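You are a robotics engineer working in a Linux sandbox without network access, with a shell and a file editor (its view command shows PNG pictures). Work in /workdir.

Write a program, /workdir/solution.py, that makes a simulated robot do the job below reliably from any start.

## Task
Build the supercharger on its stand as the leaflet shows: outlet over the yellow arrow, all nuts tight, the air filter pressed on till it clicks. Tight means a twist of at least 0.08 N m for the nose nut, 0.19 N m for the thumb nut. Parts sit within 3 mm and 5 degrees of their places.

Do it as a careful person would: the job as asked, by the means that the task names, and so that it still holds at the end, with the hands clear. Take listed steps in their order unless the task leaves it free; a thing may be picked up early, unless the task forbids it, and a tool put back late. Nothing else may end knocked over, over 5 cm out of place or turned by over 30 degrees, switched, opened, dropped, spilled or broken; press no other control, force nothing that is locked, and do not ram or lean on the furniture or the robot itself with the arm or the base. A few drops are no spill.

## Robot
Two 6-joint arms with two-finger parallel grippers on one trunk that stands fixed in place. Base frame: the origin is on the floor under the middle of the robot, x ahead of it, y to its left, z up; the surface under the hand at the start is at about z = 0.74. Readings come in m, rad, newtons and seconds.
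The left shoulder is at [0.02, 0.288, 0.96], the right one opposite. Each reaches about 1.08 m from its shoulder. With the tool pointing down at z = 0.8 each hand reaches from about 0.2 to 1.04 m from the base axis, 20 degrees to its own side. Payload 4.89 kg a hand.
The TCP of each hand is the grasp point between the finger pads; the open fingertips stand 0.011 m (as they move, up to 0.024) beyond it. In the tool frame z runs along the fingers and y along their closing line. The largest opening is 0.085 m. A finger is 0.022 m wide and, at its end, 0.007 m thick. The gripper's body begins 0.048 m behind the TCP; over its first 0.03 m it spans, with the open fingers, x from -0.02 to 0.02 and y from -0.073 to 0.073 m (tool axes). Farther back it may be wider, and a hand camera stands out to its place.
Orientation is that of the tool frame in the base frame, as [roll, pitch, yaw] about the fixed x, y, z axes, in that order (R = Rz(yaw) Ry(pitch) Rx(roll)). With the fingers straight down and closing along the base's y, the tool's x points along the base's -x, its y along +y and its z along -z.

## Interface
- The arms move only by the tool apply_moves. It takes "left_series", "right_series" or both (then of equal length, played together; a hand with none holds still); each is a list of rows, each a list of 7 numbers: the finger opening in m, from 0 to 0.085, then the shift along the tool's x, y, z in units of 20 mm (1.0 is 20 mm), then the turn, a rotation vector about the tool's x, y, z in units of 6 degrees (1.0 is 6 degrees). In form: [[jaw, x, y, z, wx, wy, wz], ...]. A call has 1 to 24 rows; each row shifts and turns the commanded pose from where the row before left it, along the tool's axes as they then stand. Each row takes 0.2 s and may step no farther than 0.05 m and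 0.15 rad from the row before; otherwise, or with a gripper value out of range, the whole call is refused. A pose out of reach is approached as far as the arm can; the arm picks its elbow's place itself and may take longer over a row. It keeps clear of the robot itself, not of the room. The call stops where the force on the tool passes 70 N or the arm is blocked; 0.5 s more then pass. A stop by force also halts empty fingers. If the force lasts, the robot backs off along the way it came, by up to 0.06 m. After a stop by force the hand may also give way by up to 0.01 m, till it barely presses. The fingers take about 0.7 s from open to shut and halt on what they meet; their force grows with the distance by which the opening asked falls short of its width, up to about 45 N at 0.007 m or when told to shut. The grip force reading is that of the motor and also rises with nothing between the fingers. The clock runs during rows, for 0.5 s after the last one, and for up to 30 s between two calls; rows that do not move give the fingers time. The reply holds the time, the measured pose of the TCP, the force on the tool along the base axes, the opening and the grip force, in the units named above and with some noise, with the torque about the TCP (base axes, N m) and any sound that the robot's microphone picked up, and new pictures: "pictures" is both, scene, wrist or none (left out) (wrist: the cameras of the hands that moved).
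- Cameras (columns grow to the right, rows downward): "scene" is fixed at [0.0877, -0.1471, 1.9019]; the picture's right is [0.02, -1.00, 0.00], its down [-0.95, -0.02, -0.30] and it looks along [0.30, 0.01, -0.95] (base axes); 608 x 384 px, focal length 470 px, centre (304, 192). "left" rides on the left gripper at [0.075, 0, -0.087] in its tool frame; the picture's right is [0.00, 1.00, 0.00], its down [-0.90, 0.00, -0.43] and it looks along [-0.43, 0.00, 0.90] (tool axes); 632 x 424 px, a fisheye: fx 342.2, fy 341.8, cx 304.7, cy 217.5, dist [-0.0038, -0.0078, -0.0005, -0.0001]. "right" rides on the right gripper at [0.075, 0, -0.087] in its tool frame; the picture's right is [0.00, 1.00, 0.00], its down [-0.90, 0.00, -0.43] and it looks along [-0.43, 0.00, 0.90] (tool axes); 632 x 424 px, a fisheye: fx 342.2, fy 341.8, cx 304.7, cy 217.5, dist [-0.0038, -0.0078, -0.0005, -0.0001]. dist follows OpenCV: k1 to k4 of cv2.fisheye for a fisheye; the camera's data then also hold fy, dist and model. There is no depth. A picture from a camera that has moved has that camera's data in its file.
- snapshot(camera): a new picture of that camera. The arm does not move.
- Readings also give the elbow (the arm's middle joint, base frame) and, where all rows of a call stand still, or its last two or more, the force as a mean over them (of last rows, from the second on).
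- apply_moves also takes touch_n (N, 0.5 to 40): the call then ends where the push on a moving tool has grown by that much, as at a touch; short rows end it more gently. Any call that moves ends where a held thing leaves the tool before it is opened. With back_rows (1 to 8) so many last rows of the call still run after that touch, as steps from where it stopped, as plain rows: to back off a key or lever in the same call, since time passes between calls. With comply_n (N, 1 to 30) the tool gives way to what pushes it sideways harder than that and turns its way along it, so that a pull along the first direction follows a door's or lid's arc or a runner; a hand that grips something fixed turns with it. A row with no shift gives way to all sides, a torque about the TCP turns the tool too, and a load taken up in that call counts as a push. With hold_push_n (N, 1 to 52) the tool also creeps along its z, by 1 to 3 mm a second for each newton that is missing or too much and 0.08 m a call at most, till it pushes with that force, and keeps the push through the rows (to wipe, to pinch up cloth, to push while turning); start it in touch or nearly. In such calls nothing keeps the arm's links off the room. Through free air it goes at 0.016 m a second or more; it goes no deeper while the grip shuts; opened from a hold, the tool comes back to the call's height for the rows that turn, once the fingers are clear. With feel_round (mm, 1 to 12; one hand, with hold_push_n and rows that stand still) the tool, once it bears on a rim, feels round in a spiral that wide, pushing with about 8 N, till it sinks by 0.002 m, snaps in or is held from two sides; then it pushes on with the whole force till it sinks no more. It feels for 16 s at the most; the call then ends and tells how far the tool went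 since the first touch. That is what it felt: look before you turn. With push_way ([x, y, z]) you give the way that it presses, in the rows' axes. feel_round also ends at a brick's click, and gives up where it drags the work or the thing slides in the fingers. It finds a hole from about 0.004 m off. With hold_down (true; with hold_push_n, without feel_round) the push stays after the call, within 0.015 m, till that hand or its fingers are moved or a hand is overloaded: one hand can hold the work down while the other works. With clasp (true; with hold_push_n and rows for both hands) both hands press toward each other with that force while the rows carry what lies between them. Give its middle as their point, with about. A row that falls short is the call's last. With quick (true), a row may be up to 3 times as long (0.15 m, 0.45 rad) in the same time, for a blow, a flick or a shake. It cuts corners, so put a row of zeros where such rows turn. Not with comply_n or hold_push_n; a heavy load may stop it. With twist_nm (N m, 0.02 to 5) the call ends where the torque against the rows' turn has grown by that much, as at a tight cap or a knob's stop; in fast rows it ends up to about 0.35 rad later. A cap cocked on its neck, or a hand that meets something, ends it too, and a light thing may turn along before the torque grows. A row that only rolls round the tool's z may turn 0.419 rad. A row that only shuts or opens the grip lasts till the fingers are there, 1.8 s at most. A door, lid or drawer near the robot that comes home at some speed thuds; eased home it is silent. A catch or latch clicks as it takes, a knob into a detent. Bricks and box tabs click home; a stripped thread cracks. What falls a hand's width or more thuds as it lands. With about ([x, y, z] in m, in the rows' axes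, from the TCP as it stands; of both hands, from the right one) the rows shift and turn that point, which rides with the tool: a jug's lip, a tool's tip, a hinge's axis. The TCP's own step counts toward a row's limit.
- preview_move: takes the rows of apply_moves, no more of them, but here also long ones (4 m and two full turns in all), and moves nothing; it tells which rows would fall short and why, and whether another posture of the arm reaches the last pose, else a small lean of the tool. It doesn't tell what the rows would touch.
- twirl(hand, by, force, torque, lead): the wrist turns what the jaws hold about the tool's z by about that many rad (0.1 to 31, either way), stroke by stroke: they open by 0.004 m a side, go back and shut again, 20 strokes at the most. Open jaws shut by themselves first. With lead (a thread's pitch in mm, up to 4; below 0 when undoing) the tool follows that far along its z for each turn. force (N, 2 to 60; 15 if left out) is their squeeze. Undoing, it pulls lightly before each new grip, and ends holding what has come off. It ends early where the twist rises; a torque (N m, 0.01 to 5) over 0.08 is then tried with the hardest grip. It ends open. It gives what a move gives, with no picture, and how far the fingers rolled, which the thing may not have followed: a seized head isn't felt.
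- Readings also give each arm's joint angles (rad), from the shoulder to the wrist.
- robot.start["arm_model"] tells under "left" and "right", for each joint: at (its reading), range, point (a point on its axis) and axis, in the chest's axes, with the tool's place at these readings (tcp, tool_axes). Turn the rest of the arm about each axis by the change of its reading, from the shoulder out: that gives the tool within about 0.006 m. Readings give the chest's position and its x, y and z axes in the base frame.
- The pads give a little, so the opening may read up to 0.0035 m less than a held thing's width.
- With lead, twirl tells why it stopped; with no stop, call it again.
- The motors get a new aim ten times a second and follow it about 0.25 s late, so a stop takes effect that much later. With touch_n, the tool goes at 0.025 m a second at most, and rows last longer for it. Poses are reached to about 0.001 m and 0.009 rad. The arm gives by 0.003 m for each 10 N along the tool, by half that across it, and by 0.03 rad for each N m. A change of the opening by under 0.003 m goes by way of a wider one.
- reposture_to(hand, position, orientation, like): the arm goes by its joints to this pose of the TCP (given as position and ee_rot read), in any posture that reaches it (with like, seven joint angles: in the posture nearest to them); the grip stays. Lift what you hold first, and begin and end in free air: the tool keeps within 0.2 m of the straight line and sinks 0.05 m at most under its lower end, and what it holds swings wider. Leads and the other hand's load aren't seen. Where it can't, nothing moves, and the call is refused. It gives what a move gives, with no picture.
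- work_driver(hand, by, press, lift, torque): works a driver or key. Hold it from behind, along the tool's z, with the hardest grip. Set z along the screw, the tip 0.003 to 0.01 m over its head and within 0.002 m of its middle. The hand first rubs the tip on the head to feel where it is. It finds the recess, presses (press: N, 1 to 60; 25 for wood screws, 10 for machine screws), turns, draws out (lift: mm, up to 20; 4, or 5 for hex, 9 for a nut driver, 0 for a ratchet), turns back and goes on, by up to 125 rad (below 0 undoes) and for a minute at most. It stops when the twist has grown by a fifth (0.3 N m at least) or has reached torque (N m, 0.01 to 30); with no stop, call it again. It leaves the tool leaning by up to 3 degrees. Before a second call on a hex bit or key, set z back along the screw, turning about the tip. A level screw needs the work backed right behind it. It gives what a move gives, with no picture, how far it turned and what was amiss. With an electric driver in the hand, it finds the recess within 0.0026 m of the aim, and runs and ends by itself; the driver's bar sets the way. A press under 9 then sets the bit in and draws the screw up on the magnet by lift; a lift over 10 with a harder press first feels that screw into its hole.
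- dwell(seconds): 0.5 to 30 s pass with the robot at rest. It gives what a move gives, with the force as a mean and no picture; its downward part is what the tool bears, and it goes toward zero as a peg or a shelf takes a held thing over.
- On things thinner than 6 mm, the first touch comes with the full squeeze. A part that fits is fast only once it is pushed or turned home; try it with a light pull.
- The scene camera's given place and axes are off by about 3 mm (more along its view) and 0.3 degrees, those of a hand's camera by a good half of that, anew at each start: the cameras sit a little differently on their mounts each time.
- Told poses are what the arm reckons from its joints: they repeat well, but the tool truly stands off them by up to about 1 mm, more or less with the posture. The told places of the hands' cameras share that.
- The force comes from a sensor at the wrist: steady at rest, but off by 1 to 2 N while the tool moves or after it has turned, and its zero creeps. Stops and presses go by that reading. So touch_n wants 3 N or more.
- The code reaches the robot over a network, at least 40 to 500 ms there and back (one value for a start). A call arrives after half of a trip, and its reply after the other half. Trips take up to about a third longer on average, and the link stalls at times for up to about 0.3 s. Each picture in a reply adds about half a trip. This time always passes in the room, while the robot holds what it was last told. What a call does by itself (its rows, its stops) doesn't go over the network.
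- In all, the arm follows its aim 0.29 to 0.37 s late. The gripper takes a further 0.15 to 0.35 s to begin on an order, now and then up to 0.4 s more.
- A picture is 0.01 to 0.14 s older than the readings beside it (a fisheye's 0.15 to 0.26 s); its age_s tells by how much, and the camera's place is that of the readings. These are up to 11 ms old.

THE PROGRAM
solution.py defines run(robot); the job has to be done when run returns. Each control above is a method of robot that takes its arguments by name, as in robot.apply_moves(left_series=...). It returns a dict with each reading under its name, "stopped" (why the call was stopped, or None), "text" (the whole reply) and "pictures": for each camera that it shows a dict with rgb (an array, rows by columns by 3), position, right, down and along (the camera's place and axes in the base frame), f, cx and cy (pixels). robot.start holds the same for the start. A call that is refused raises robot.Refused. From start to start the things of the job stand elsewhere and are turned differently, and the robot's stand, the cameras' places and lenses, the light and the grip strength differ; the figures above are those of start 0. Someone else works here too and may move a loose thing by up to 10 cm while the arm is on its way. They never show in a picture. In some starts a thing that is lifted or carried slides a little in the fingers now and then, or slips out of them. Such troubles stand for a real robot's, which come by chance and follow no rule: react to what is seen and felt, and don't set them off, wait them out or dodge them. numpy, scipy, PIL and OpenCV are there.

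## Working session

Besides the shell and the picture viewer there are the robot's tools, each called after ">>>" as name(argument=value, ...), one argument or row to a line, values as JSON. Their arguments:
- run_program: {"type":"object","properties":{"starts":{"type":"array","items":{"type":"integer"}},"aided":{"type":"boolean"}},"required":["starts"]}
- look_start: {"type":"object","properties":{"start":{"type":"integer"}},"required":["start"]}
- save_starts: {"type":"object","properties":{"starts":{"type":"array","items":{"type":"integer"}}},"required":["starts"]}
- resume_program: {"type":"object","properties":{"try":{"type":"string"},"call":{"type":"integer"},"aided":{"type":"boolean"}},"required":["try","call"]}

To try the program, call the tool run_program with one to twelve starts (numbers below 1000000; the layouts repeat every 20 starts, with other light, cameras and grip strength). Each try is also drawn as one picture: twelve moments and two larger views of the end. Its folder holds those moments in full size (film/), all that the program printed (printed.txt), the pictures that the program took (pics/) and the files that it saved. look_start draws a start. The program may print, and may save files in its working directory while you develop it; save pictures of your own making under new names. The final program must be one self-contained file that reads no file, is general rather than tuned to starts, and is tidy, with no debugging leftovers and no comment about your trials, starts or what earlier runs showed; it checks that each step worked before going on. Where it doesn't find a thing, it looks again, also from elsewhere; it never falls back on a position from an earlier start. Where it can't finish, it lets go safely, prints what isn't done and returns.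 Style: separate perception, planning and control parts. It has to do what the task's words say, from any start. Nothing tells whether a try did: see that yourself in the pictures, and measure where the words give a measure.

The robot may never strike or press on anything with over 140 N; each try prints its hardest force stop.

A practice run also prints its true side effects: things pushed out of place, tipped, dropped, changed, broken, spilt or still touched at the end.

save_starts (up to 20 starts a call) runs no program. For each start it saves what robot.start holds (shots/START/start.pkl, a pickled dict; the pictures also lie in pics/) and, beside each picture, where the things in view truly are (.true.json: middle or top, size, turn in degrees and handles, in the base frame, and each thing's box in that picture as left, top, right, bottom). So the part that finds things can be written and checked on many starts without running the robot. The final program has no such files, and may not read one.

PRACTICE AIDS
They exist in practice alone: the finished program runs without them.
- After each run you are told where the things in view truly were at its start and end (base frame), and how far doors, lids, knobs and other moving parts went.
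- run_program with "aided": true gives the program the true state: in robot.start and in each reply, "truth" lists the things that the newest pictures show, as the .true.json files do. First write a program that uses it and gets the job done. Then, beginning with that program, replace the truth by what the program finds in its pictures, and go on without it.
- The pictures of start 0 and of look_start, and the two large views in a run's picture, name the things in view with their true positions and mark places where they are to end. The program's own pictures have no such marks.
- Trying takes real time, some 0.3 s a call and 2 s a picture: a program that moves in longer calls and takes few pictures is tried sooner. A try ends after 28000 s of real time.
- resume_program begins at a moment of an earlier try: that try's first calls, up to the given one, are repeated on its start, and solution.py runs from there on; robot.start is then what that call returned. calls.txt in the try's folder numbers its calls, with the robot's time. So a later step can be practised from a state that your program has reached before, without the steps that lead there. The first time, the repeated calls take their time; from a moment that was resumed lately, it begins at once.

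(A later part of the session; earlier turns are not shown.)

```bash
cd /workdir; cat dev/lib.py; cat dev/rect.py; cat dev/sheet.py; cat dev/exp.py
```

```text
import numpy as np, cv2, pickle, time
from scipy.spatial.transform import Rotation as Rot
def rpy(r): return Rot.from_euler('xyz',r).as_matrix()
def Rz(a): return Rot.from_euler('z',a).as_matrix()
def Ry(a): return Rot.from_euler('y',a).as_matrix()
def Rx(a): return Rot.from_euler('x',a).as_matrix()
DOWN=np.diag([-1.,1,-1])
def down(yaw=0): return Rz(yaw)@DOWN
def project(c,P):
    P=np.asarray(P,float); d=P-c['position']
    x=d@c['right'];y=d@c['down'];z=d@c['along']
    if c.get('model')=='fisheye':
        r=np.hypot(x,y)+1e-12; t=np.arctan2(r,z); k=c['dist']; t2=t*t
        td=t*(1+t2*(k[0]+t2*(k[1]+t2*(k[2]+t2*k[3]))))
        return np.stack([c['cx']+c['f']*td*x/r,c['cy']+c['fy']*td*y/r],-1)
    return np.stack([c['cx']+c['f']*x/z,c['cy']+c['f']*y/z],-1)
def ray(c,uv):
    uv=np.asarray(uv,float)
    a=(uv[...,0]-c['cx'])/c['f']; b=(uv[...,1]-c['cy'])/c.get('fy',c['f'])
    if c.get('model')=='fisheye':
        td=np.hypot(a,b)+1e-12; t=td.copy(); k=c['dist']
        for _ in range(6):
            t2=t*t; t=td/(1+t2*(k[0]+t2*(k[1]+t2*(k[2]+t2*k[3]))))
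        v=np.stack([np.sin(t)*a/td,np.sin(t)*b/td,np.cos(t)],-1)
    else: v=np.stack([a,b,np.ones_like(a)],-1)
    v=v@np.array([c['right'],c['down'],c['along']])
    return v/np.linalg.norm(v,axis=-1,keepdims=True)
def onplane(c,uv,z):
    v=ray(c,uv); t=(z-c['position'][2])/v[...,2]
    return c['position']+v*t[...,None]
class Arm:
    def __init__(s,robot,name):
        s.robot=robot;s.name=name;s.jaw=0.085;s.upd(robot.start); s.jaw=min(0.085,s.opening)
    def upd(s,r):
        s.r=r;n=s.name
        s.p=np.array(r[n+'_position']);s.R=rpy(r[n+'_ee_rot']);s.F=np.array(r[n+'_ft_force']);s.T=np.array(r[n+'_ft_torque']);s.opening=r[n+'_opening'];s.grip=r[n+'_finger_force'];s.q=np.array(r[n+'_joint angles'])
    def rows(s,way,step=0.045,turn=0.14,jaw=None):
        p,R=s.p,s.R; rows=[]
        for p1,R1 in way:
            p1=np.array(p1,float); R1=R if R1 is None else R1
            w=Rot.from_matrix(R.T@R1).as_rotvec()
            n=max(1,int(np.ceil(max(np.linalg.norm(p1-p)/step,np.linalg.norm(w)/turn))))
            dR=Rot.from_rotvec(w/n).as_matrix()
            for i in range(n):
                rows.append([s.jaw]+list(R.T@(p1-p)/n/0.02)+list(w/n/np.radians(6)))
                R=R@dR
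            p=p1
        return [[float(v) for v in r] for r in rows]
    def play(s,rows,**kw):
        for i in range(0,len(rows),24):
            r=s.robot.apply_moves(**{s.name+'_series':rows[i:i+24]},**kw); s.upd(r)
            if r['stopped']: break
        return r
    def go(s,p,R=None,step=0.045,jaw=None,settle=0,**kw):
        if jaw is not None: s.jaw=jaw
        return s.play(s.rows([(p,R)],step)+[[s.jaw,0,0,0,0,0,0]]*settle,**kw)
    def setjaw(s,j,**kw):
        s.jaw=j; return s.play([[j,0,0,0,0,0,0]],**kw)
    def snap(s,name=None):
        r=s.robot.snapshot(camera=s.name); c=r['pictures'][s.name]
        if name: pickle.dump((c,s.p,s.R),open(name+'.pkl','wb'))
        return c
    def campose(s,campos,R):
        return np.array(campos)-R@np.array([0.075,0,-0.087])
import sys; sys.path.insert(0,'/workdir/dev')
from lib import *
from sheet import sheet
def load(p): return pickle.load(open(p+'.pkl','rb'))[0]
def plane(c,o,u,v,ur,vr,res,grid=10,gamma=0.7):
    us=np.arange(ur[0],ur[1],res);vs=np.arange(vr[1],vr[0],-res)
    P=np.array(o)+us[None,:,None]*1e-3*np.array(u)+vs[:,None,None]*1e-3*np.array(v)
    uv=project(c,P).astype(np.float32)
    im=cv2.remap(c['rgb'],uv[...,0],uv[...,1],cv2.INTER_CUBIC)[:,:,::-1]
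    im=((im/255.)**gamma*255).astype(np.uint8).copy()
    ov=im.copy()
    for a in range(int(np.ceil(ur[0]/grid))*grid,int(ur[1]),grid):
        x=int(round((a-ur[0])/res)); cv2.line(ov,(x,0),(x,im.shape[0]),(255,255,0),1); cv2.putText(im,str(a),(x+2,im.shape[0]-4),0,0.4,(0,0,255),1)
    for a in range(int(np.ceil(vr[0]/grid))*grid,int(vr[1]),grid):
        y=int(round((vr[1]-a)/res)); cv2.line(ov,(0,y),(im.shape[1],y),(255,255,0),1); cv2.putText(im,str(a),(2,y-2),0,0.4,(0,0,255),1)
    return cv2.addWeighted(im,0.75,ov,0.25,0)
def top(c,o,half,n=600,**k): return plane(c,o,[0,-1,0],[1,0,0],(-half,half),(-half,half),2*half/n,**k)[:n,:n]
def side(c,o,half,z0,n=600,u=None,**k):
    d=np.array(o)-c['position']; d[2]=0; d/=np.linalg.norm(d)
    if u is None: u=[d[1],-d[0],0]
    return plane(c,o,u,[0,0,1],(-half,half),(z0,z0+2*half),2*half/n,**k)[:n,:n]
def tri(obs):
    A=np.zeros((3,3));b=np.zeros(3)
    for c,uv in obs:
        v=ray(c,np.array(uv,float));M=np.eye(3)-np.outer(v,v);A+=M;b+=M@c['position']
    P=np.linalg.solve(A,b)
    return P,[ (project(c,P)-uv).round(1) for c,uv in obs]
import sys,pickle,cv2,numpy as np
def sheet(ims,n,out,names=None):
    ims=[np.ascontiguousarray(i) for i in ims]
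    if names:
        for i,t in zip(ims,names): cv2.putText(i,str(t),(4,16),0,0.55,(0,255,255),1)
    while len(ims)%n: ims.append(np.zeros_like(ims[0]))
    cv2.imwrite(out,np.vstack([np.hstack(ims[i:i+n]) for i in range(0,len(ims),n)]))
if __name__=='__main__':
    d=sys.argv[1]; n=int(sys.argv[2]); names=sys.argv[3:]
    ims=[]
    for k in names:
        try: ims.append(pickle.load(open(f'{d}/{k}.pkl','rb'))[0]['rgb'][:,:,::-1])
        except FileNotFoundError: ims.append(cv2.imread(f'{d}/pics/{k}.png'))
    sheet(ims,n,'/workdir/tmp/a.png',names)
from lib import *
def ext(w): return np.sqrt(.05715**2-(w/2-.0049)**2)-.04304+.0102
def st(A,tag): print("%-14s t%.0f p%s F%s T%s o%.4f g%.0f"%(tag,A.r["time_s"],A.p,A.r.get(A.name+"_mean force",A.F),A.T,A.opening,A.grip),(A.r["stopped"] or "")[30:75],[ (k,v) for k,v in A.r.items() if k not in A.robot.start and "allow" not in k and "mean" not in k and "stopped in" not in k] or "")
def truth(A,name,i=0):
    return [t for t in A.robot.snapshot(camera='scene')['truth'] if t['name']==name]
def travel(A,p,R,z=0.99,**kw):
    return A.play(A.rows([([A.p[0],A.p[1],max(z,A.p[2])],None),([p[0],p[1],max(z,p[2])],R),(p,R)])+[[A.jaw,0,0,0,0,0,0]],**kw)
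def pick(A,name,xy,tipz,w,yaw,top,R=None,sq=0.01,off=np.zeros(3)):
    R=down(np.radians(yaw)) if R is None else R
    A.jaw=min(.085,w+.02)
    p=np.array([xy[0],xy[1],tipz+ext(w)])+off
    travel(A,[p[0],p[1],max(top+.035,p[2]+.02)],R); A.snap(name+'_pre')
    A.go(p,R,step=.01,settle=1); A.go(p,R,settle=1); st(A,name+' at')
    A.setjaw(max(0,w-sq)); st(A,name+' grip'); A.snap(name+'_grip')
    A.go(p+[0,0,.04],R,step=.01); st(A,name+' up')
    return p[2]
def lower(A,name,xy,z0,z1,R,touch=6,step=.002):
    travel(A,[xy[0],xy[1],z0],R,z=max(z0,.99)); A.go([xy[0],xy[1],z0],R,settle=3); st(A,name+' over'); A.snap(name+'_over')
    A.go([xy[0],xy[1],z1],R,step=step,touch_n=touch); st(A,name+' down')
def release(A,name,w,up=.99,more=.012):
    A.snap(name+'_in')
    A.setjaw(min(.085,w+more)); st(A,name+' open')
    A.go([A.p[0],A.p[1],up],None,step=.03,settle=1); A.snap(name+'_done')
def tr(A,n): print([(t['centre'],t['yaw'],t['tilt'],t['foot_top_z']) for t in truth(A,n)][:1])
def tw(A,tag,**k):
    r=A.robot.twirl(hand=A.name,**k); A.upd(r); st(A,tag); A.jaw=A.opening
def roll(A,ang,step=.41,pre=[],post=[],**kw):
    n=int(np.ceil(abs(ang)/step)); return A.play(pre+[[A.jaw,0,0,0,0,0,float(ang/n/np.radians(6))]]*n+post,**kw)
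```

```bash
cd /workdir; cmp solution.py dev/collect.py && echo same
```

```text
same
```

>>> run_program(
  starts=[0,1,2,3,6,9,12,14,15,16,18,19],
  aided=true,
)

```text
start 0: the program crashed; ended at 8 s after 4 calls; force stops 0; side effects: none; picture: runs/011_start0/film.png
truly, at the start (base frame, m): rotor middle [0.625, 0.065, 0.822], turned -90.0 degrees; stator middle [0.559, 0.045, 0.765], turned -83.0 degrees; cooling jacket middle [0.378, 0.038, 0.769], turned -128.0 degrees; long spacer middle [0.345, 0.116, 0.767], turned -9.0 degrees; long spacer middle [0.644, -0.063, 0.767], turned 67.0 degrees; long spacer middle [0.713, 0.185, 0.767], turned 77.0 degrees; long spacer middle [0.652, -0.169, 0.767], turned -32.0 degrees; back plate middle [0.506, 0.22, 0.749], turned -40.0 degrees; sealed bearing middle [0.318, 0.185, 0.746], turned -165.0 degrees; seal ring middle [0.477, -0.266, 0.748], turned 110.0 degrees; shaft collar middle [0.407, -0.04, 0.745], turned 133.0 degrees; compressor wheel middle [0.351, -0.184, 0.753], turned 76.0 degrees; volute middle [0.617, -0.467, 0.775], turned 86.0 degrees; outlet coupler middle [0.39, -0.26, 0.763], turned 90.0 degrees; nose nut middle [0.362, -0.349, 0.75], turned 134.0 degrees; thumb nut middle [0.421, -0.346, 0.748], turned -38.0 degrees
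truly, at the end (base frame, m): rotor middle [0.625, 0.065, 0.822], turned -90.0 degrees; stator middle [0.559, 0.045, 0.765], turned -83.0 degrees; cooling jacket middle [0.378, 0.038, 0.769], turned -128.0 degrees; long spacer middle [0.345, 0.116, 0.767], turned -9.0 degrees; long spacer middle [0.644, -0.063, 0.767], turned 67.0 degrees; long spacer middle [0.713, 0.185, 0.767], turned 77.0 degrees; long spacer middle [0.652, -0.169, 0.767], turned -32.0 degrees; back plate middle [0.506, 0.22, 0.749], turned -40.0 degrees; sealed bearing middle [0.318, 0.185, 0.746], turned -165.0 degrees; seal ring middle [0.477, -0.266, 0.748], turned 110.0 degrees; shaft collar middle [0.407, -0.04, 0.745], turned 133.0 degrees; compressor wheel middle [0.351, -0.184, 0.753], turned 76.0 degrees; volute middle [0.617, -0.467, 0.775], turned 86.0 degrees; outlet coupler middle [0.39, -0.26, 0.763], turned 90.0 degrees; nose nut middle [0.362, -0.349, 0.75], turned 134.0 degrees; thumb nut middle [0.421, -0.346, 0.748], turned -38.0 degrees
Traceback (most recent call last):
  File "solution.py", line 39, in run
    a.go(vantage(a,S+d,1.06,0.),quick=(k=='left')); a.snap('survey')
                                                    ~~~~~~^^^^^^^^^^
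  File "solution.py", line 24, in snap
    r=s.robot.snapshot(camera=s.side); s.read(r); OUT.append((tag,s.side,r['pictures'][s.side],s.frame.origin,s.frame.axes,r['truth'],time.time()))
                                       ~~~~~~^^^
  File "solution.py", line 8, in read
    s.r=r;R=Rotation.from_euler('xyz',r[s.side+'_ee_rot']).as_matrix();s.frame=Frame(np.array(r[s.side+'_position']),R)
                                      ~^^^^^^^^^^^^^^^^^^
KeyError: 'right_ee_rot'

start 1: the program crashed; ended at 8 s after 4 calls; force stops 0; side effects: none; picture: runs/011_start1/film.png
truly, at the start (base frame, m): rotor middle [0.775, 0.115, 0.822], turned -90.0 degrees; stator middle [0.675, 0.079, 0.765], turned 13.0 degrees; cooling jacket middle [0.484, 0.242, 0.769], turned -103.0 degrees; long spacer middle [0.84, 0.302, 0.767], turned -176.0 degrees; long spacer middle [0.514, 0.337, 0.767], turned -57.0 degrees; long spacer middle [0.556, -0.122, 0.767], turned 26.0 degrees; long spacer middle [0.748, -0.082, 0.777], turned -62.0 degrees; back plate middle [0.66, 0.267, 0.749], turned -59.0 degrees; sealed bearing middle [0.872, 0.229, 0.746], turned -23.0 degrees; seal ring middle [0.481, 0.129, 0.748], turned -70.0 degrees; shaft collar middle [0.54, -0.04, 0.745], turned 140.0 degrees; compressor wheel middle [0.486, 0.04, 0.753], turned -96.0 degrees; volute middle [0.698, -0.379, 0.775], turned -92.0 degrees; outlet coupler middle [0.54, -0.21, 0.763], turned 90.0 degrees; nose nut middle [0.553, 0.029, 0.75], turned 19.0 degrees; thumb nut middle [0.502, -0.354, 0.748], turned -2.0 degrees
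truly, at the end (base frame, m): rotor middle [0.775, 0.115, 0.822], turned -90.0 degrees; stator middle [0.675, 0.079, 0.765], turned 13.0 degrees; cooling jacket middle [0.484, 0.242, 0.769], turned -103.0 degrees; long spacer middle [0.84, 0.302, 0.767], turned -176.0 degrees; long spacer middle [0.514, 0.337, 0.767], turned -57.0 degrees; long spacer middle [0.556, -0.122, 0.767], turned 26.0 degrees; long spacer middle [0.748, -0.082, 0.777], turned -62.0 degrees; back plate middle [0.66, 0.267, 0.749], turned -59.0 degrees; sealed bearing middle [0.872, 0.229, 0.746], turned -23.0 degrees; seal ring middle [0.481, 0.129, 0.748], turned -70.0 degrees; shaft collar middle [0.54, -0.04, 0.745], turned 140.0 degrees; compressor wheel middle [0.486, 0.04, 0.753], turned -96.0 degrees; volute middle [0.698, -0.379, 0.775], turned -92.0 degrees; outlet coupler middle [0.54, -0.21, 0.763], turned 90.0 degrees; nose nut middle [0.553, 0.029, 0.75], turned 19.0 degrees; thumb nut middle [0.502, -0.354, 0.748], turned -2.0 degrees
Traceback (most recent call last):
  File "solution.py", line 39, in run
    a.go(vantage(a,S+d,1.06,0.),quick=(k=='left')); a.snap('survey')
                                                    ~~~~~~^^^^^^^^^^
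  File "solution.py", line 24, in snap
    r=s.robot.snapshot(camera=s.side); s.read(r); OUT.append((tag,s.side,r['pictures'][s.side],s.frame.origin,s.frame.axes,r['truth'],time.time()))
                                       ~~~~~~^^^
  File "solution.py", line 8, in read
    s.r=r;R=Rotation.from_euler('xyz',r[s.side+'_ee_rot']).as_matrix();s.frame=Frame(np.array(r[s.side+'_position']),R)
                                      ~^^^^^^^^^^^^^^^^^^
KeyError: 'right_ee_rot'

start 2: the program crashed; ended at 9 s after 4 calls; force stops 0; side effects: none; picture: runs/011_start2/film.png
truly, at the start (base frame, m): rotor middle [0.625, 0.165, 0.822], turned -90.0 degrees; stator middle [0.413, 0.12, 0.765], turned -28.0 degrees; cooling jacket middle [0.505, 0.198, 0.769], turned 180.0 degrees; long spacer middle [0.589, -0.017, 0.777], turned -54.0 degrees; long spacer middle [0.729, 0.28, 0.767], turned 159.0 degrees; long spacer middle [0.566, 0.239, 0.767], turned 77.0 degrees; long spacer middle [0.535, 0.124, 0.746], turned 7.0 degrees; back plate middle [0.502, 0.422, 0.749], turned -107.0 degrees; sealed bearing middle [0.335, 0.299, 0.746], turned 22.0 degrees; seal ring middle [0.36, 0.21, 0.748], turned 93.0 degrees; shaft collar middle [0.411, -0.06, 0.745], turned 169.0 degrees; compressor wheel middle [0.366, 0.006, 0.753], turned 175.0 degrees; volute middle [0.54, -0.286, 0.775], turned -90.0 degrees; outlet coupler middle [0.39, -0.16, 0.763], turned 90.0 degrees; nose nut middle [0.432, -0.261, 0.75], turned -68.0 degrees; thumb nut middle [0.564, -0.141, 0.748], turned 138.0 degrees
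truly, at the end (base frame, m): rotor middle [0.625, 0.165, 0.822], turned -90.0 degrees; stator middle [0.413, 0.12, 0.765], turned -28.0 degrees; cooling jacket middle [0.505, 0.198, 0.769], turned 180.0 degrees; long spacer middle [0.589, -0.017, 0.777], turned -54.0 degrees; long spacer middle [0.729, 0.28, 0.767], turned 159.0 degrees; long spacer middle [0.566, 0.239, 0.767], turned 77.0 degrees; long spacer middle [0.535, 0.124, 0.746], turned 7.0 degrees; back plate middle [0.502, 0.422, 0.749], turned -107.0 degrees; sealed bearing middle [0.335, 0.299, 0.746], turned 22.0 degrees; seal ring middle [0.36, 0.21, 0.748], turned 93.0 degrees; shaft collar middle [0.411, -0.06, 0.745], turned 169.0 degrees; compressor wheel middle [0.366, 0.006, 0.753], turned 175.0 degrees; volute middle [0.54, -0.286, 0.775], turned -90.0 degrees; outlet coupler middle [0.39, -0.16, 0.763], turned 90.0 degrees; nose nut middle [0.432, -0.261, 0.75], turned -68.0 degrees; thumb nut middle [0.564, -0.141, 0.748], turned 138.0 degrees
Traceback (most recent call last):
  File "solution.py", line 39, in run
    a.go(vantage(a,S+d,1.06,0.),quick=(k=='left')); a.snap('survey')
                                                    ~~~~~~^^^^^^^^^^
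  File "solution.py", line 24, in snap
    r=s.robot.snapshot(camera=s.side); s.read(r); OUT.append((tag,s.side,r['pictures'][s.side],s.frame.origin,s.frame.axes,r['truth'],time.time()))
                                       ~~~~~~^^^
  File "solution.py", line 8, in read
    s.r=r;R=Rotation.from_euler('xyz',r[s.side+'_ee_rot']).as_matrix();s.frame=Frame(np.array(r[s.side+'_position']),R)
                                      ~^^^^^^^^^^^^^^^^^^
KeyError: 'right_ee_rot'

start 3: the program crashed; ended at 9 s after 4 calls; force stops 0; side effects: none; picture: runs/011_start3/film.png
truly, at the start (base frame, m): rotor middle [0.625, 0.065, 0.822], turned -90.0 degrees; stator middle [0.693, 0.221, 0.765], turned 107.0 degrees; cooling jacket middle [0.665, -0.147, 0.769], turned -5.0 degrees; long spacer middle [0.676, -0.005, 0.767], turned 110.0 degrees; long spacer middle [0.773, 0.228, 0.767], turned -98.0 degrees; long spacer middle [0.571, -0.06, 0.777], turned 27.0 degrees; long spacer middle [0.492, -0.117, 0.777], turned 177.0 degrees; back plate middle [0.473, 0.204, 0.749], turned -37.0 degrees; sealed bearing middle [0.321, -0.004, 0.746], turned -168.0 degrees; seal ring middle [0.414, 0.04, 0.748], turned -103.0 degrees; shaft collar middle [0.327, 0.281, 0.745], turned 31.0 degrees; compressor wheel middle [0.403, -0.177, 0.753], turned -11.0 degrees; volute middle [0.573, -0.461, 0.775], turned -26.0 degrees; outlet coupler middle [0.39, -0.26, 0.763], turned 90.0 degrees; nose nut middle [0.509, -0.231, 0.75], turned -158.0 degrees; thumb nut middle [0.39, -0.347, 0.748], turned 25.0 degrees
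truly, at the end (base frame, m): rotor middle [0.625, 0.065, 0.822], turned -90.0 degrees; stator middle [0.693, 0.221, 0.765], turned 107.0 degrees; cooling jacket middle [0.665, -0.147, 0.769], turned -5.0 degrees; long spacer middle [0.676, -0.005, 0.767], turned 110.0 degrees; long spacer middle [0.773, 0.228, 0.767], turned -98.0 degrees; long spacer middle [0.571, -0.06, 0.777], turned 27.0 degrees; long spacer middle [0.492, -0.117, 0.777], turned 177.0 degrees; back plate middle [0.473, 0.204, 0.749], turned -37.0 degrees; sealed bearing middle [0.321, -0.004, 0.746], turned -168.0 degrees; seal ring middle [0.414, 0.04, 0.748], turned -103.0 degrees; shaft collar middle [0.327, 0.281, 0.745], turned 31.0 degrees; compressor wheel middle [0.403, -0.177, 0.753], turned -11.0 degrees; volute middle [0.573, -0.461, 0.775], turned -26.0 degrees; outlet coupler middle [0.39, -0.26, 0.763], turned 90.0 degrees; nose nut middle [0.509, -0.231, 0.75], turned -158.0 degrees; thumb nut middle [0.39, -0.347, 0.748], turned 25.0 degrees
Traceback (most recent call last):
  File "solution.py", line 39, in run
    a.go(vantage(a,S+d,1.06,0.),quick=(k=='left')); a.snap('survey')
                                                    ~~~~~~^^^^^^^^^^
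  File "solution.py", line 24, in snap
    r=s.robot.snapshot(camera=s.side); s.read(r); OUT.append((tag,s.side,r['pictures'][s.side],s.frame.origin,s.frame.axes,r['truth'],time.time()))
                                       ~~~~~~^^^
  File "solution.py", line 8, in read
    s.r=r;R=Rotation.from_euler('xyz',r[s.side+'_ee_rot']).as_matrix();s.frame=Frame(np.array(r[s.side+'_position']),R)
                                      ~^^^^^^^^^^^^^^^^^^
KeyError: 'right_ee_rot'

start 6: the program crashed; ended at 8 s after 4 calls; force stops 0; side effects: none; picture: runs/011_start6/film.png
truly, at the start (base frame, m): rotor middle [0.525, 0.115, 0.822], turned -90.0 degrees; stator middle [0.426, 0.117, 0.765], turned 68.0 degrees; cooling jacket middle [0.319, 0.223, 0.769], turned 175.0 degrees; long spacer middle [0.671, 0.35, 0.767], turned 129.0 degrees; long spacer middle [0.367, 0.156, 0.767], turned -140.0 degrees; long spacer middle [0.309, -0.025, 0.767], turned 89.0 degrees; long spacer middle [0.317, -0.055, 0.746], turned -116.0 degrees; back plate middle [0.365, 0.41, 0.749], turned 86.0 degrees; sealed bearing middle [0.314, 0.018, 0.746], turned 111.0 degrees; seal ring middle [0.232, 0.049, 0.748], turned -135.0 degrees; shaft collar middle [0.3, 0.113, 0.745], turned 66.0 degrees; compressor wheel middle [0.272, -0.099, 0.753], turned -57.0 degrees; volute middle [0.539, -0.432, 0.775], turned -163.0 degrees; outlet coupler middle [0.29, -0.21, 0.763], turned 90.0 degrees; nose nut middle [0.572, -0.088, 0.75], turned 84.0 degrees; thumb nut middle [0.363, -0.293, 0.748], turned 84.0 degrees
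truly, at the end (base frame, m): rotor middle [0.525, 0.115, 0.822], turned -90.0 degrees; stator middle [0.426, 0.117, 0.765], turned 68.0 degrees; cooling jacket middle [0.319, 0.223, 0.769], turned 175.0 degrees; long spacer middle [0.671, 0.35, 0.767], turned 129.0 degrees; long spacer middle [0.367, 0.156, 0.767], turned -140.0 degrees; long spacer middle [0.309, -0.025, 0.767], turned 89.0 degrees; long spacer middle [0.317, -0.055, 0.746], turned -116.0 degrees; back plate middle [0.365, 0.41, 0.749], turned 86.0 degrees; sealed bearing middle [0.314, 0.018, 0.746], turned 111.0 degrees; seal ring middle [0.232, 0.049, 0.748], turned -135.0 degrees; shaft collar middle [0.3, 0.113, 0.745], turned 66.0 degrees; compressor wheel middle [0.272, -0.099, 0.753], turned -57.0 degrees; volute middle [0.539, -0.432, 0.775], turned -163.0 degrees; outlet coupler middle [0.29, -0.21, 0.763], turned 90.0 degrees; nose nut middle [0.572, -0.088, 0.75], turned 84.0 degrees; thumb nut middle [0.363, -0.293, 0.748], turned 84.0 degrees
Traceback (most recent call last):
  File "solution.py", line 39, in run
    a.go(vantage(a,S+d,1.06,0.),quick=(k=='left')); a.snap('survey')
                                                    ~~~~~~^^^^^^^^^^
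  File "solution.py", line 24, in snap
    r=s.robot.snapshot(camera=s.side); s.read(r); OUT.append((tag,s.side,r['pictures'][s.side],s.frame.origin,s.frame.axes,r['truth'],time.time()))
                                       ~~~~~~^^^
  File "solution.py", line 8, in read
    s.r=r;R=Rotation.from_euler('xyz',r[s.side+'_ee_rot']).as_matrix();s.frame=Frame(np.array(r[s.side+'_position']),R)
                                      ~^^^^^^^^^^^^^^^^^^
KeyError: 'right_ee_rot'

start 9: the program crashed; ended at 8 s after 4 calls; force stops 0; side effects: none; picture: runs/011_start9/film.png
truly, at the start (base frame, m): rotor middle [0.625, 0.115, 0.822], turned -90.0 degrees; stator middle [0.541, 0.112, 0.765], turned -70.0 degrees; cooling jacket middle [0.358, 0.149, 0.769], turned -158.0 degrees; long spacer middle [0.638, 0.196, 0.775], turned -60.0 degrees; long spacer middle [0.778, 0.305, 0.767], turned -37.0 degrees; long spacer middle [0.679, 0.002, 0.767], turned 43.0 degrees; long spacer middle [0.658, -0.185, 0.767], turned 23.0 degrees; back plate middle [0.497, 0.37, 0.749], turned -15.0 degrees; sealed bearing middle [0.438, 0.099, 0.746], turned -60.0 degrees; seal ring middle [0.392, -0.022, 0.748], turned -79.0 degrees; shaft collar middle [0.803, 0.142, 0.745], turned 14.0 degrees; compressor wheel middle [0.345, -0.122, 0.753], turned -77.0 degrees; volute middle [0.605, -0.345, 0.775], turned -88.0 degrees; outlet coupler middle [0.39, -0.21, 0.763], turned 90.0 degrees; nose nut middle [0.329, 0.057, 0.75], turned -36.0 degrees; thumb nut middle [0.322, -0.288, 0.748], turned 60.0 degrees
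truly, at the end (base frame, m): rotor middle [0.625, 0.115, 0.822], turned -90.0 degrees; stator middle [0.541, 0.112, 0.765], turned -70.0 degrees; cooling jacket middle [0.358, 0.149, 0.769], turned -158.0 degrees; long spacer middle [0.638, 0.196, 0.775], turned -60.0 degrees; long spacer middle [0.778, 0.305, 0.767], turned -37.0 degrees; long spacer middle [0.679, 0.002, 0.767], turned 43.0 degrees; long spacer middle [0.658, -0.185, 0.767], turned 23.0 degrees; back plate middle [0.497, 0.37, 0.749], turned -15.0 degrees; sealed bearing middle [0.438, 0.099, 0.746], turned -60.0 degrees; seal ring middle [0.392, -0.022, 0.748], turned -79.0 degrees; shaft collar middle [0.803, 0.142, 0.745], turned 14.0 degrees; compressor wheel middle [0.345, -0.122, 0.753], turned -77.0 degrees; volute middle [0.605, -0.345, 0.775], turned -88.0 degrees; outlet coupler middle [0.39, -0.21, 0.763], turned 90.0 degrees; nose nut middle [0.329, 0.057, 0.75], turned -36.0 degrees; thumb nut middle [0.322, -0.288, 0.748], turned 60.0 degrees
Traceback (most recent call last):
  File "solution.py", line 39, in run
    a.go(vantage(a,S+d,1.06,0.),quick=(k=='left')); a.snap('survey')
                                                    ~~~~~~^^^^^^^^^^
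  File "solution.py", line 24, in snap
    r=s.robot.snapshot(camera=s.side); s.read(r); OUT.append((tag,s.side,r['pictures'][s.side],s.frame.origin,s.frame.axes,r['truth'],time.time()))
                                       ~~~~~~^^^
  File "solution.py", line 8, in read
    s.r=r;R=Rotation.from_euler('xyz',r[s.side+'_ee_rot']).as_matrix();s.frame=Frame(np.array(r[s.side+'_position']),R)
                                      ~^^^^^^^^^^^^^^^^^^
KeyError: 'right_ee_rot'

start 12: the program crashed; ended at 11 s after 4 calls; force stops 0; side effects: none; picture: runs/011_start12/film.png
truly, at the start (base frame, m): rotor middle [0.725, 0.215, 0.822], turned -90.0 degrees; stator middle [0.716, 0.471, 0.765], turned 77.0 degrees; cooling jacket middle [0.561, 0.191, 0.769], turned -90.0 degrees; long spacer middle [0.871, 0.292, 0.767], turned -60.0 degrees; long spacer middle [0.701, 0.125, 0.777], turned 171.0 degrees; long spacer middle [0.502, 0.257, 0.767], turned -73.0 degrees; long spacer middle [0.585, 0.263, 0.767], turned -101.0 degrees; back plate middle [0.534, 0.438, 0.749], turned -22.0 degrees; sealed bearing middle [0.451, 0.25, 0.746], turned -2.0 degrees; seal ring middle [0.769, 0.086, 0.748], turned -90.0 degrees; shaft collar middle [0.491, 0.108, 0.745], turned -119.0 degrees; compressor wheel middle [0.434, -0.219, 0.753], turned 56.0 degrees; volute middle [0.653, -0.283, 0.775], turned -97.0 degrees; outlet coupler middle [0.49, -0.11, 0.763], turned 90.0 degrees; nose nut middle [0.642, 0.206, 0.75], turned 153.0 degrees; thumb nut middle [0.525, -0.303, 0.748], turned 26.0 degrees
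truly, at the end (base frame, m): rotor middle [0.725, 0.215, 0.822], turned -90.0 degrees; stator middle [0.716, 0.471, 0.765], turned 77.0 degrees; cooling jacket middle [0.561, 0.191, 0.769], turned -90.0 degrees; long spacer middle [0.871, 0.292, 0.767], turned -60.0 degrees; long spacer middle [0.701, 0.125, 0.777], turned 171.0 degrees; long spacer middle [0.502, 0.257, 0.767], turned -73.0 degrees; long spacer middle [0.585, 0.263, 0.767], turned -101.0 degrees; back plate middle [0.534, 0.438, 0.749], turned -22.0 degrees; sealed bearing middle [0.451, 0.25, 0.746], turned -2.0 degrees; seal ring middle [0.769, 0.086, 0.748], turned -90.0 degrees; shaft collar middle [0.491, 0.108, 0.745], turned -119.0 degrees; compressor wheel middle [0.434, -0.219, 0.753], turned 56.0 degrees; volute middle [0.653, -0.283, 0.775], turned -97.0 degrees; outlet coupler middle [0.49, -0.11, 0.763], turned 90.0 degrees; nose nut middle [0.642, 0.206, 0.75], turned 153.0 degrees; thumb nut middle [0.525, -0.303, 0.748], turned 26.0 degrees
Traceback (most recent call last):
  File "solution.py", line 39, in run
    a.go(vantage(a,S+d,1.06,0.),quick=(k=='left')); a.snap('survey')
                                                    ~~~~~~^^^^^^^^^^
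  File "solution.py", line 24, in snap
    r=s.robot.snapshot(camera=s.side); s.read(r); OUT.append((tag,s.side,r['pictures'][s.side],s.frame.origin,s.frame.axes,r['truth'],time.time()))
                                       ~~~~~~^^^
  File "solution.py", line 8, in read
    s.r=r;R=Rotation.from_euler('xyz',r[s.side+'_ee_rot']).as_matrix();s.frame=Frame(np.array(r[s.side+'_position']),R)
                                      ~^^^^^^^^^^^^^^^^^^
KeyError: 'right_ee_rot'

start 14: the program crashed; ended at 8 s after 4 calls; force stops 0; side effects: none; picture: runs/011_start14/film.png
truly, at the start (base frame, m): rotor middle [0.675, 0.215, 0.822], turned -90.0 degrees; stator middle [0.537, 0.179, 0.765], turned -37.0 degrees; cooling jacket middle [0.836, 0.345, 0.769], turned -69.0 degrees; long spacer middle [0.799, 0.203, 0.767], turned 166.0 degrees; long spacer middle [0.665, 0.519, 0.767], turned 41.0 degrees; long spacer middle [0.378, 0.321, 0.767], turned 49.0 degrees; long spacer middle [0.625, -0.034, 0.777], turned -14.0 degrees; back plate middle [0.518, 0.342, 0.749], turned -18.0 degrees; sealed bearing middle [0.376, 0.264, 0.746], turned -77.0 degrees; seal ring middle [0.428, 0.069, 0.748], turned -85.0 degrees; shaft collar middle [0.435, -0.018, 0.745], turned 155.0 degrees; compressor wheel middle [0.518, -0.093, 0.753], turned -91.0 degrees; volute middle [0.6, -0.296, 0.775], turned 77.0 degrees; outlet coupler middle [0.44, -0.11, 0.763], turned 90.0 degrees; nose nut middle [0.398, -0.193, 0.75], turned -171.0 degrees; thumb nut middle [0.582, -0.132, 0.748], turned 12.0 degrees
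truly, at the end (base frame, m): rotor middle [0.675, 0.215, 0.822], turned -90.0 degrees; stator middle [0.537, 0.179, 0.765], turned -37.0 degrees; cooling jacket middle [0.836, 0.345, 0.769], turned -69.0 degrees; long spacer middle [0.799, 0.203, 0.767], turned 166.0 degrees; long spacer middle [0.665, 0.519, 0.767], turned 41.0 degrees; long spacer middle [0.378, 0.321, 0.767], turned 49.0 degrees; long spacer middle [0.625, -0.034, 0.777], turned -14.0 degrees; back plate middle [0.518, 0.342, 0.749], turned -18.0 degrees; sealed bearing middle [0.376, 0.264, 0.746], turned -77.0 degrees; seal ring middle [0.428, 0.069, 0.748], turned -85.0 degrees; shaft collar middle [0.435, -0.018, 0.745], turned 155.0 degrees; compressor wheel middle [0.518, -0.093, 0.753], turned -91.0 degrees; volute middle [0.6, -0.296, 0.775], turned 77.0 degrees; outlet coupler middle [0.44, -0.11, 0.763], turned 90.0 degrees; nose nut middle [0.398, -0.193, 0.75], turned -171.0 degrees; thumb nut middle [0.582, -0.132, 0.748], turned 12.0 degrees
Traceback (most recent call last):
  File "solution.py", line 39, in run
    a.go(vantage(a,S+d,1.06,0.),quick=(k=='left')); a.snap('survey')
                                                    ~~~~~~^^^^^^^^^^
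  File "solution.py", line 24, in snap
    r=s.robot.snapshot(camera=s.side); s.read(r); OUT.append((tag,s.side,r['pictures'][s.side],s.frame.origin,s.frame.axes,r['truth'],time.time()))
                                       ~~~~~~^^^
  File "solution.py", line 8, in read
    s.r=r;R=Rotation.from_euler('xyz',r[s.side+'_ee_rot']).as_matrix();s.frame=Frame(np.array(r[s.side+'_position']),R)
                                      ~^^^^^^^^^^^^^^^^^^
KeyError: 'right_ee_rot'

start 15: the program crashed; ended at 9 s after 4 calls; force stops 0; side effects: none; picture: runs/011_start15/film.png
truly, at the start (base frame, m): rotor middle [0.675, 0.115, 0.822], turned -90.0 degrees; stator middle [0.736, 0.287, 0.765], turned -127.0 degrees; cooling jacket middle [0.5, 0.098, 0.769], turned -79.0 degrees; long spacer middle [0.611, 0.074, 0.746], turned 7.0 degrees; long spacer middle [0.708, -0.044, 0.767], turned -57.0 degrees; long spacer middle [0.558, 0.002, 0.777], turned 92.0 degrees; long spacer middle [0.611, -0.128, 0.777], turned -59.0 degrees; back plate middle [0.54, 0.262, 0.749], turned -49.0 degrees; sealed bearing middle [0.385, 0.214, 0.746], turned 84.0 degrees; seal ring middle [0.367, 0.034, 0.748], turned 109.0 degrees; shaft collar middle [0.437, 0.022, 0.745], turned 102.0 degrees; compressor wheel middle [0.402, -0.066, 0.753], turned 79.0 degrees; volute middle [0.661, -0.392, 0.775], turned -150.0 degrees; outlet coupler middle [0.44, -0.21, 0.763], turned 90.0 degrees; nose nut middle [0.418, -0.375, 0.75], turned 161.0 degrees; thumb nut middle [0.467, -0.292, 0.748], turned 90.0 degrees
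truly, at the end (base frame, m): rotor middle [0.675, 0.115, 0.822], turned -90.0 degrees; stator middle [0.736, 0.287, 0.765], turned -127.0 degrees; cooling jacket middle [0.5, 0.098, 0.769], turned -79.0 degrees; long spacer middle [0.611, 0.074, 0.746], turned 7.0 degrees; long spacer middle [0.708, -0.044, 0.767], turned -57.0 degrees; long spacer middle [0.558, 0.002, 0.777], turned 92.0 degrees; long spacer middle [0.611, -0.128, 0.777], turned -59.0 degrees; back plate middle [0.54, 0.262, 0.749], turned -49.0 degrees; sealed bearing middle [0.385, 0.214, 0.746], turned 84.0 degrees; seal ring middle [0.367, 0.034, 0.748], turned 109.0 degrees; shaft collar middle [0.437, 0.022, 0.745], turned 102.0 degrees; compressor wheel middle [0.402, -0.066, 0.753], turned 79.0 degrees; volute middle [0.661, -0.392, 0.775], turned -150.0 degrees; outlet coupler middle [0.44, -0.21, 0.763], turned 90.0 degrees; nose nut middle [0.418, -0.375, 0.75], turned 161.0 degrees; thumb nut middle [0.467, -0.292, 0.748], turned 90.0 degrees
Traceback (most recent call last):
  File "solution.py", line 39, in run
    a.go(vantage(a,S+d,1.06,0.),quick=(k=='left')); a.snap('survey')
                                                    ~~~~~~^^^^^^^^^^
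  File "solution.py", line 24, in snap
    r=s.robot.snapshot(camera=s.side); s.read(r); OUT.append((tag,s.side,r['pictures'][s.side],s.frame.origin,s.frame.axes,r['truth'],time.time()))
                                       ~~~~~~^^^
  File "solution.py", line 8, in read
    s.r=r;R=Rotation.from_euler('xyz',r[s.side+'_ee_rot']).as_matrix();s.frame=Frame(np.array(r[s.side+'_position']),R)
                                      ~^^^^^^^^^^^^^^^^^^
KeyError: 'right_ee_rot'

start 16: the program crashed; ended at 9 s after 4 calls; force stops 0; side effects: none; picture: runs/011_start16/film.png
truly, at the start (base frame, m): rotor middle [0.575, 0.065, 0.822], turned -90.0 degrees; stator middle [0.652, 0.286, 0.765], turned -137.0 degrees; cooling jacket middle [0.302, 0.035, 0.769], turned -98.0 degrees; long spacer middle [0.513, 0.053, 0.767], turned -137.0 degrees; long spacer middle [0.318, 0.142, 0.767], turned 99.0 degrees; long spacer middle [0.629, 0.219, 0.746], turned 99.0 degrees; long spacer middle [0.646, -0.038, 0.767], turned -114.0 degrees; back plate middle [0.43, 0.352, 0.749], turned 166.0 degrees; sealed bearing middle [0.45, 0.072, 0.746], turned 8.0 degrees; seal ring middle [0.311, -0.079, 0.748], turned 80.0 degrees; shaft collar middle [0.387, 0.142, 0.745], turned -114.0 degrees; compressor wheel middle [0.41, -0.243, 0.753], turned -176.0 degrees; volute middle [0.539, -0.382, 0.775], turned -91.0 degrees; outlet coupler middle [0.34, -0.26, 0.763], turned 90.0 degrees; nose nut middle [0.374, -0.153, 0.75], turned 164.0 degrees; thumb nut middle [0.299, -0.369, 0.748], turned 4.0 degrees
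truly, at the end (base frame, m): rotor middle [0.575, 0.065, 0.822], turned -90.0 degrees; stator middle [0.652, 0.286, 0.765], turned -137.0 degrees; cooling jacket middle [0.302, 0.035, 0.769], turned -98.0 degrees; long spacer middle [0.513, 0.053, 0.767], turned -137.0 degrees; long spacer middle [0.318, 0.142, 0.767], turned 99.0 degrees; long spacer middle [0.629, 0.219, 0.746], turned 99.0 degrees; long spacer middle [0.646, -0.038, 0.767], turned -114.0 degrees; back plate middle [0.43, 0.352, 0.749], turned 166.0 degrees; sealed bearing middle [0.45, 0.072, 0.746], turned 8.0 degrees; seal ring middle [0.311, -0.079, 0.748], turned 80.0 degrees; shaft collar middle [0.387, 0.142, 0.745], turned -114.0 degrees; compressor wheel middle [0.41, -0.243, 0.753], turned -176.0 degrees; volute middle [0.539, -0.382, 0.775], turned -91.0 degrees; outlet coupler middle [0.34, -0.26, 0.763], turned 90.0 degrees; nose nut middle [0.374, -0.153, 0.75], turned 164.0 degrees; thumb nut middle [0.299, -0.369, 0.748], turned 4.0 degrees
Traceback (most recent call last):
  File "solution.py", line 39, in run
    a.go(vantage(a,S+d,1.06,0.),quick=(k=='left')); a.snap('survey')
                                                    ~~~~~~^^^^^^^^^^
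  File "solution.py", line 24, in snap
    r=s.robot.snapshot(camera=s.side); s.read(r); OUT.append((tag,s.side,r['pictures'][s.side],s.frame.origin,s.frame.axes,r['truth'],time.time()))
                                       ~~~~~~^^^
  File "solution.py", line 8, in read
    s.r=r;R=Rotation.from_euler('xyz',r[s.side+'_ee_rot']).as_matrix();s.frame=Frame(np.array(r[s.side+'_position']),R)
                                      ~^^^^^^^^^^^^^^^^^^
KeyError: 'right_ee_rot'

start 18: the program crashed; ended at 9 s after 4 calls; force stops 0; side effects: none; picture: runs/011_start18/film.png
truly, at the start (base frame, m): rotor middle [0.625, 0.265, 0.822], turned -90.0 degrees; stator middle [0.486, 0.299, 0.765], turned -90.0 degrees; cooling jacket middle [0.693, 0.52, 0.769], turned -47.0 degrees; long spacer middle [0.552, 0.36, 0.767], turned -116.0 degrees; long spacer middle [0.72, 0.131, 0.767], turned -96.0 degrees; long spacer middle [0.572, 0.226, 0.746], turned 151.0 degrees; long spacer middle [0.619, 0.158, 0.777], turned 15.0 degrees; back plate middle [0.368, 0.5, 0.749], turned -113.0 degrees; sealed bearing middle [0.408, 0.327, 0.746], turned -57.0 degrees; seal ring middle [0.345, 0.258, 0.748], turned 101.0 degrees; shaft collar middle [0.703, 0.391, 0.745], turned -121.0 degrees; compressor wheel middle [0.369, 0.042, 0.753], turned -26.0 degrees; volute middle [0.596, -0.278, 0.775], turned -66.0 degrees; outlet coupler middle [0.39, -0.06, 0.763], turned 90.0 degrees; nose nut middle [0.682, -0.101, 0.75], turned 50.0 degrees; thumb nut middle [0.385, -0.199, 0.748], turned -147.0 degrees
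truly, at the end (base frame, m): rotor middle [0.625, 0.265, 0.822], turned -90.0 degrees; stator middle [0.486, 0.299, 0.765], turned -90.0 degrees; cooling jacket middle [0.693, 0.52, 0.769], turned -47.0 degrees; long spacer middle [0.552, 0.36, 0.767], turned -116.0 degrees; long spacer middle [0.72, 0.131, 0.767], turned -96.0 degrees; long spacer middle [0.572, 0.226, 0.746], turned 151.0 degrees; long spacer middle [0.619, 0.158, 0.777], turned 15.0 degrees; back plate middle [0.368, 0.5, 0.749], turned -113.0 degrees; sealed bearing middle [0.408, 0.327, 0.746], turned -57.0 degrees; seal ring middle [0.345, 0.258, 0.748], turned 101.0 degrees; shaft collar middle [0.703, 0.391, 0.745], turned -121.0 degrees; compressor wheel middle [0.369, 0.042, 0.753], turned -26.0 degrees; volute middle [0.596, -0.278, 0.775], turned -66.0 degrees; outlet coupler middle [0.39, -0.06, 0.763], turned 90.0 degrees; nose nut middle [0.682, -0.101, 0.75], turned 50.0 degrees; thumb nut middle [0.385, -0.199, 0.748], turned -147.0 degrees
Traceback (most recent call last):
  File "solution.py", line 39, in run
    a.go(vantage(a,S+d,1.06,0.),quick=(k=='left')); a.snap('survey')
                                                    ~~~~~~^^^^^^^^^^
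  File "solution.py", line 24, in snap
    r=s.robot.snapshot(camera=s.side); s.read(r); OUT.append((tag,s.side,r['pictures'][s.side],s.frame.origin,s.frame.axes,r['truth'],time.time()))
                                       ~~~~~~^^^
  File "solution.py", line 8, in read
    s.r=r;R=Rotation.from_euler('xyz',r[s.side+'_ee_rot']).as_matrix();s.frame=Frame(np.array(r[s.side+'_position']),R)
                                      ~^^^^^^^^^^^^^^^^^^
KeyError: 'right_ee_rot'

start 19: the program crashed; ended at 11 s after 4 calls; force stops 0; side effects: none; picture: runs/011_start19/film.png
truly, at the start (base frame, m): rotor middle [0.925, 0.165, 0.822], turned -90.0 degrees; stator middle [0.81, 0.186, 0.765], turned -97.0 degrees; cooling jacket middle [0.702, 0.184, 0.769], turned -84.0 degrees; long spacer middle [0.886, 0.106, 0.767], turned 61.0 degrees; long spacer middle [0.86, -0.069, 0.777], turned 21.0 degrees; long spacer middle [1.116, 0.284, 0.767], turned -143.0 degrees; long spacer middle [0.987, 0.251, 0.767], turned 156.0 degrees; back plate middle [0.743, 0.368, 0.749], turned 83.0 degrees; sealed bearing middle [0.612, 0.276, 0.746], turned 127.0 degrees; seal ring middle [0.637, 0.077, 0.748], turned -153.0 degrees; shaft collar middle [0.88, 0.122, 0.745], turned 33.0 degrees; compressor wheel middle [0.648, -0.011, 0.753], turned -87.0 degrees; volute middle [0.819, -0.347, 0.775], turned 85.0 degrees; outlet coupler middle [0.69, -0.16, 0.763], turned 90.0 degrees; nose nut middle [0.636, -0.328, 0.75], turned 113.0 degrees; thumb nut middle [0.615, -0.122, 0.748], turned 134.0 degrees
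truly, at the end (base frame, m): rotor middle [0.925, 0.165, 0.822], turned -90.0 degrees; stator middle [0.81, 0.186, 0.765], turned -97.0 degrees; cooling jacket middle [0.702, 0.184, 0.769], turned -84.0 degrees; long spacer middle [0.886, 0.106, 0.767], turned 61.0 degrees; long spacer middle [0.86, -0.069, 0.777], turned 21.0 degrees; long spacer middle [1.116, 0.284, 0.767], turned -143.0 degrees; long spacer middle [0.987, 0.251, 0.767], turned 156.0 degrees; back plate middle [0.743, 0.368, 0.749], turned 83.0 degrees; sealed bearing middle [0.612, 0.276, 0.746], turned 127.0 degrees; seal ring middle [0.637, 0.077, 0.748], turned -153.0 degrees; shaft collar middle [0.88, 0.122, 0.745], turned 33.0 degrees; compressor wheel middle [0.648, -0.011, 0.753], turned -87.0 degrees; volute middle [0.819, -0.347, 0.775], turned 85.0 degrees; outlet coupler middle [0.69, -0.16, 0.763], turned 90.0 degrees; nose nut middle [0.636, -0.328, 0.75], turned 113.0 degrees; thumb nut middle [0.615, -0.122, 0.748], turned 134.0 degrees
Traceback (most recent call last):
  File "solution.py", line 39, in run
    a.go(vantage(a,S+d,1.06,0.),quick=(k=='left')); a.snap('survey')
                                                    ~~~~~~^^^^^^^^^^
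  File "solution.py", line 24, in snap
    r=s.robot.snapshot(camera=s.side); s.read(r); OUT.append((tag,s.side,r['pictures'][s.side],s.frame.origin,s.frame.axes,r['truth'],time.time()))
                                       ~~~~~~^^^
  File "solution.py", line 8, in read
    s.r=r;R=Rotation.from_euler('xyz',r[s.side+'_ee_rot']).as_matrix();s.frame=Frame(np.array(r[s.side+'_position']),R)
                                      ~^^^^^^^^^^^^^^^^^^
KeyError: 'right_ee_rot'
```

```bash
cd /workdir; ls runs
```

```text
002_start2
003_start0
004_start0
005_start0
006_start0
007_start0
008_start0
009_start0
010_start0
011_start0
011_start1
011_start12
011_start14
011_start15
011_start16
011_start18
011_start19
011_start2
011_start3
011_start6
011_start9
```

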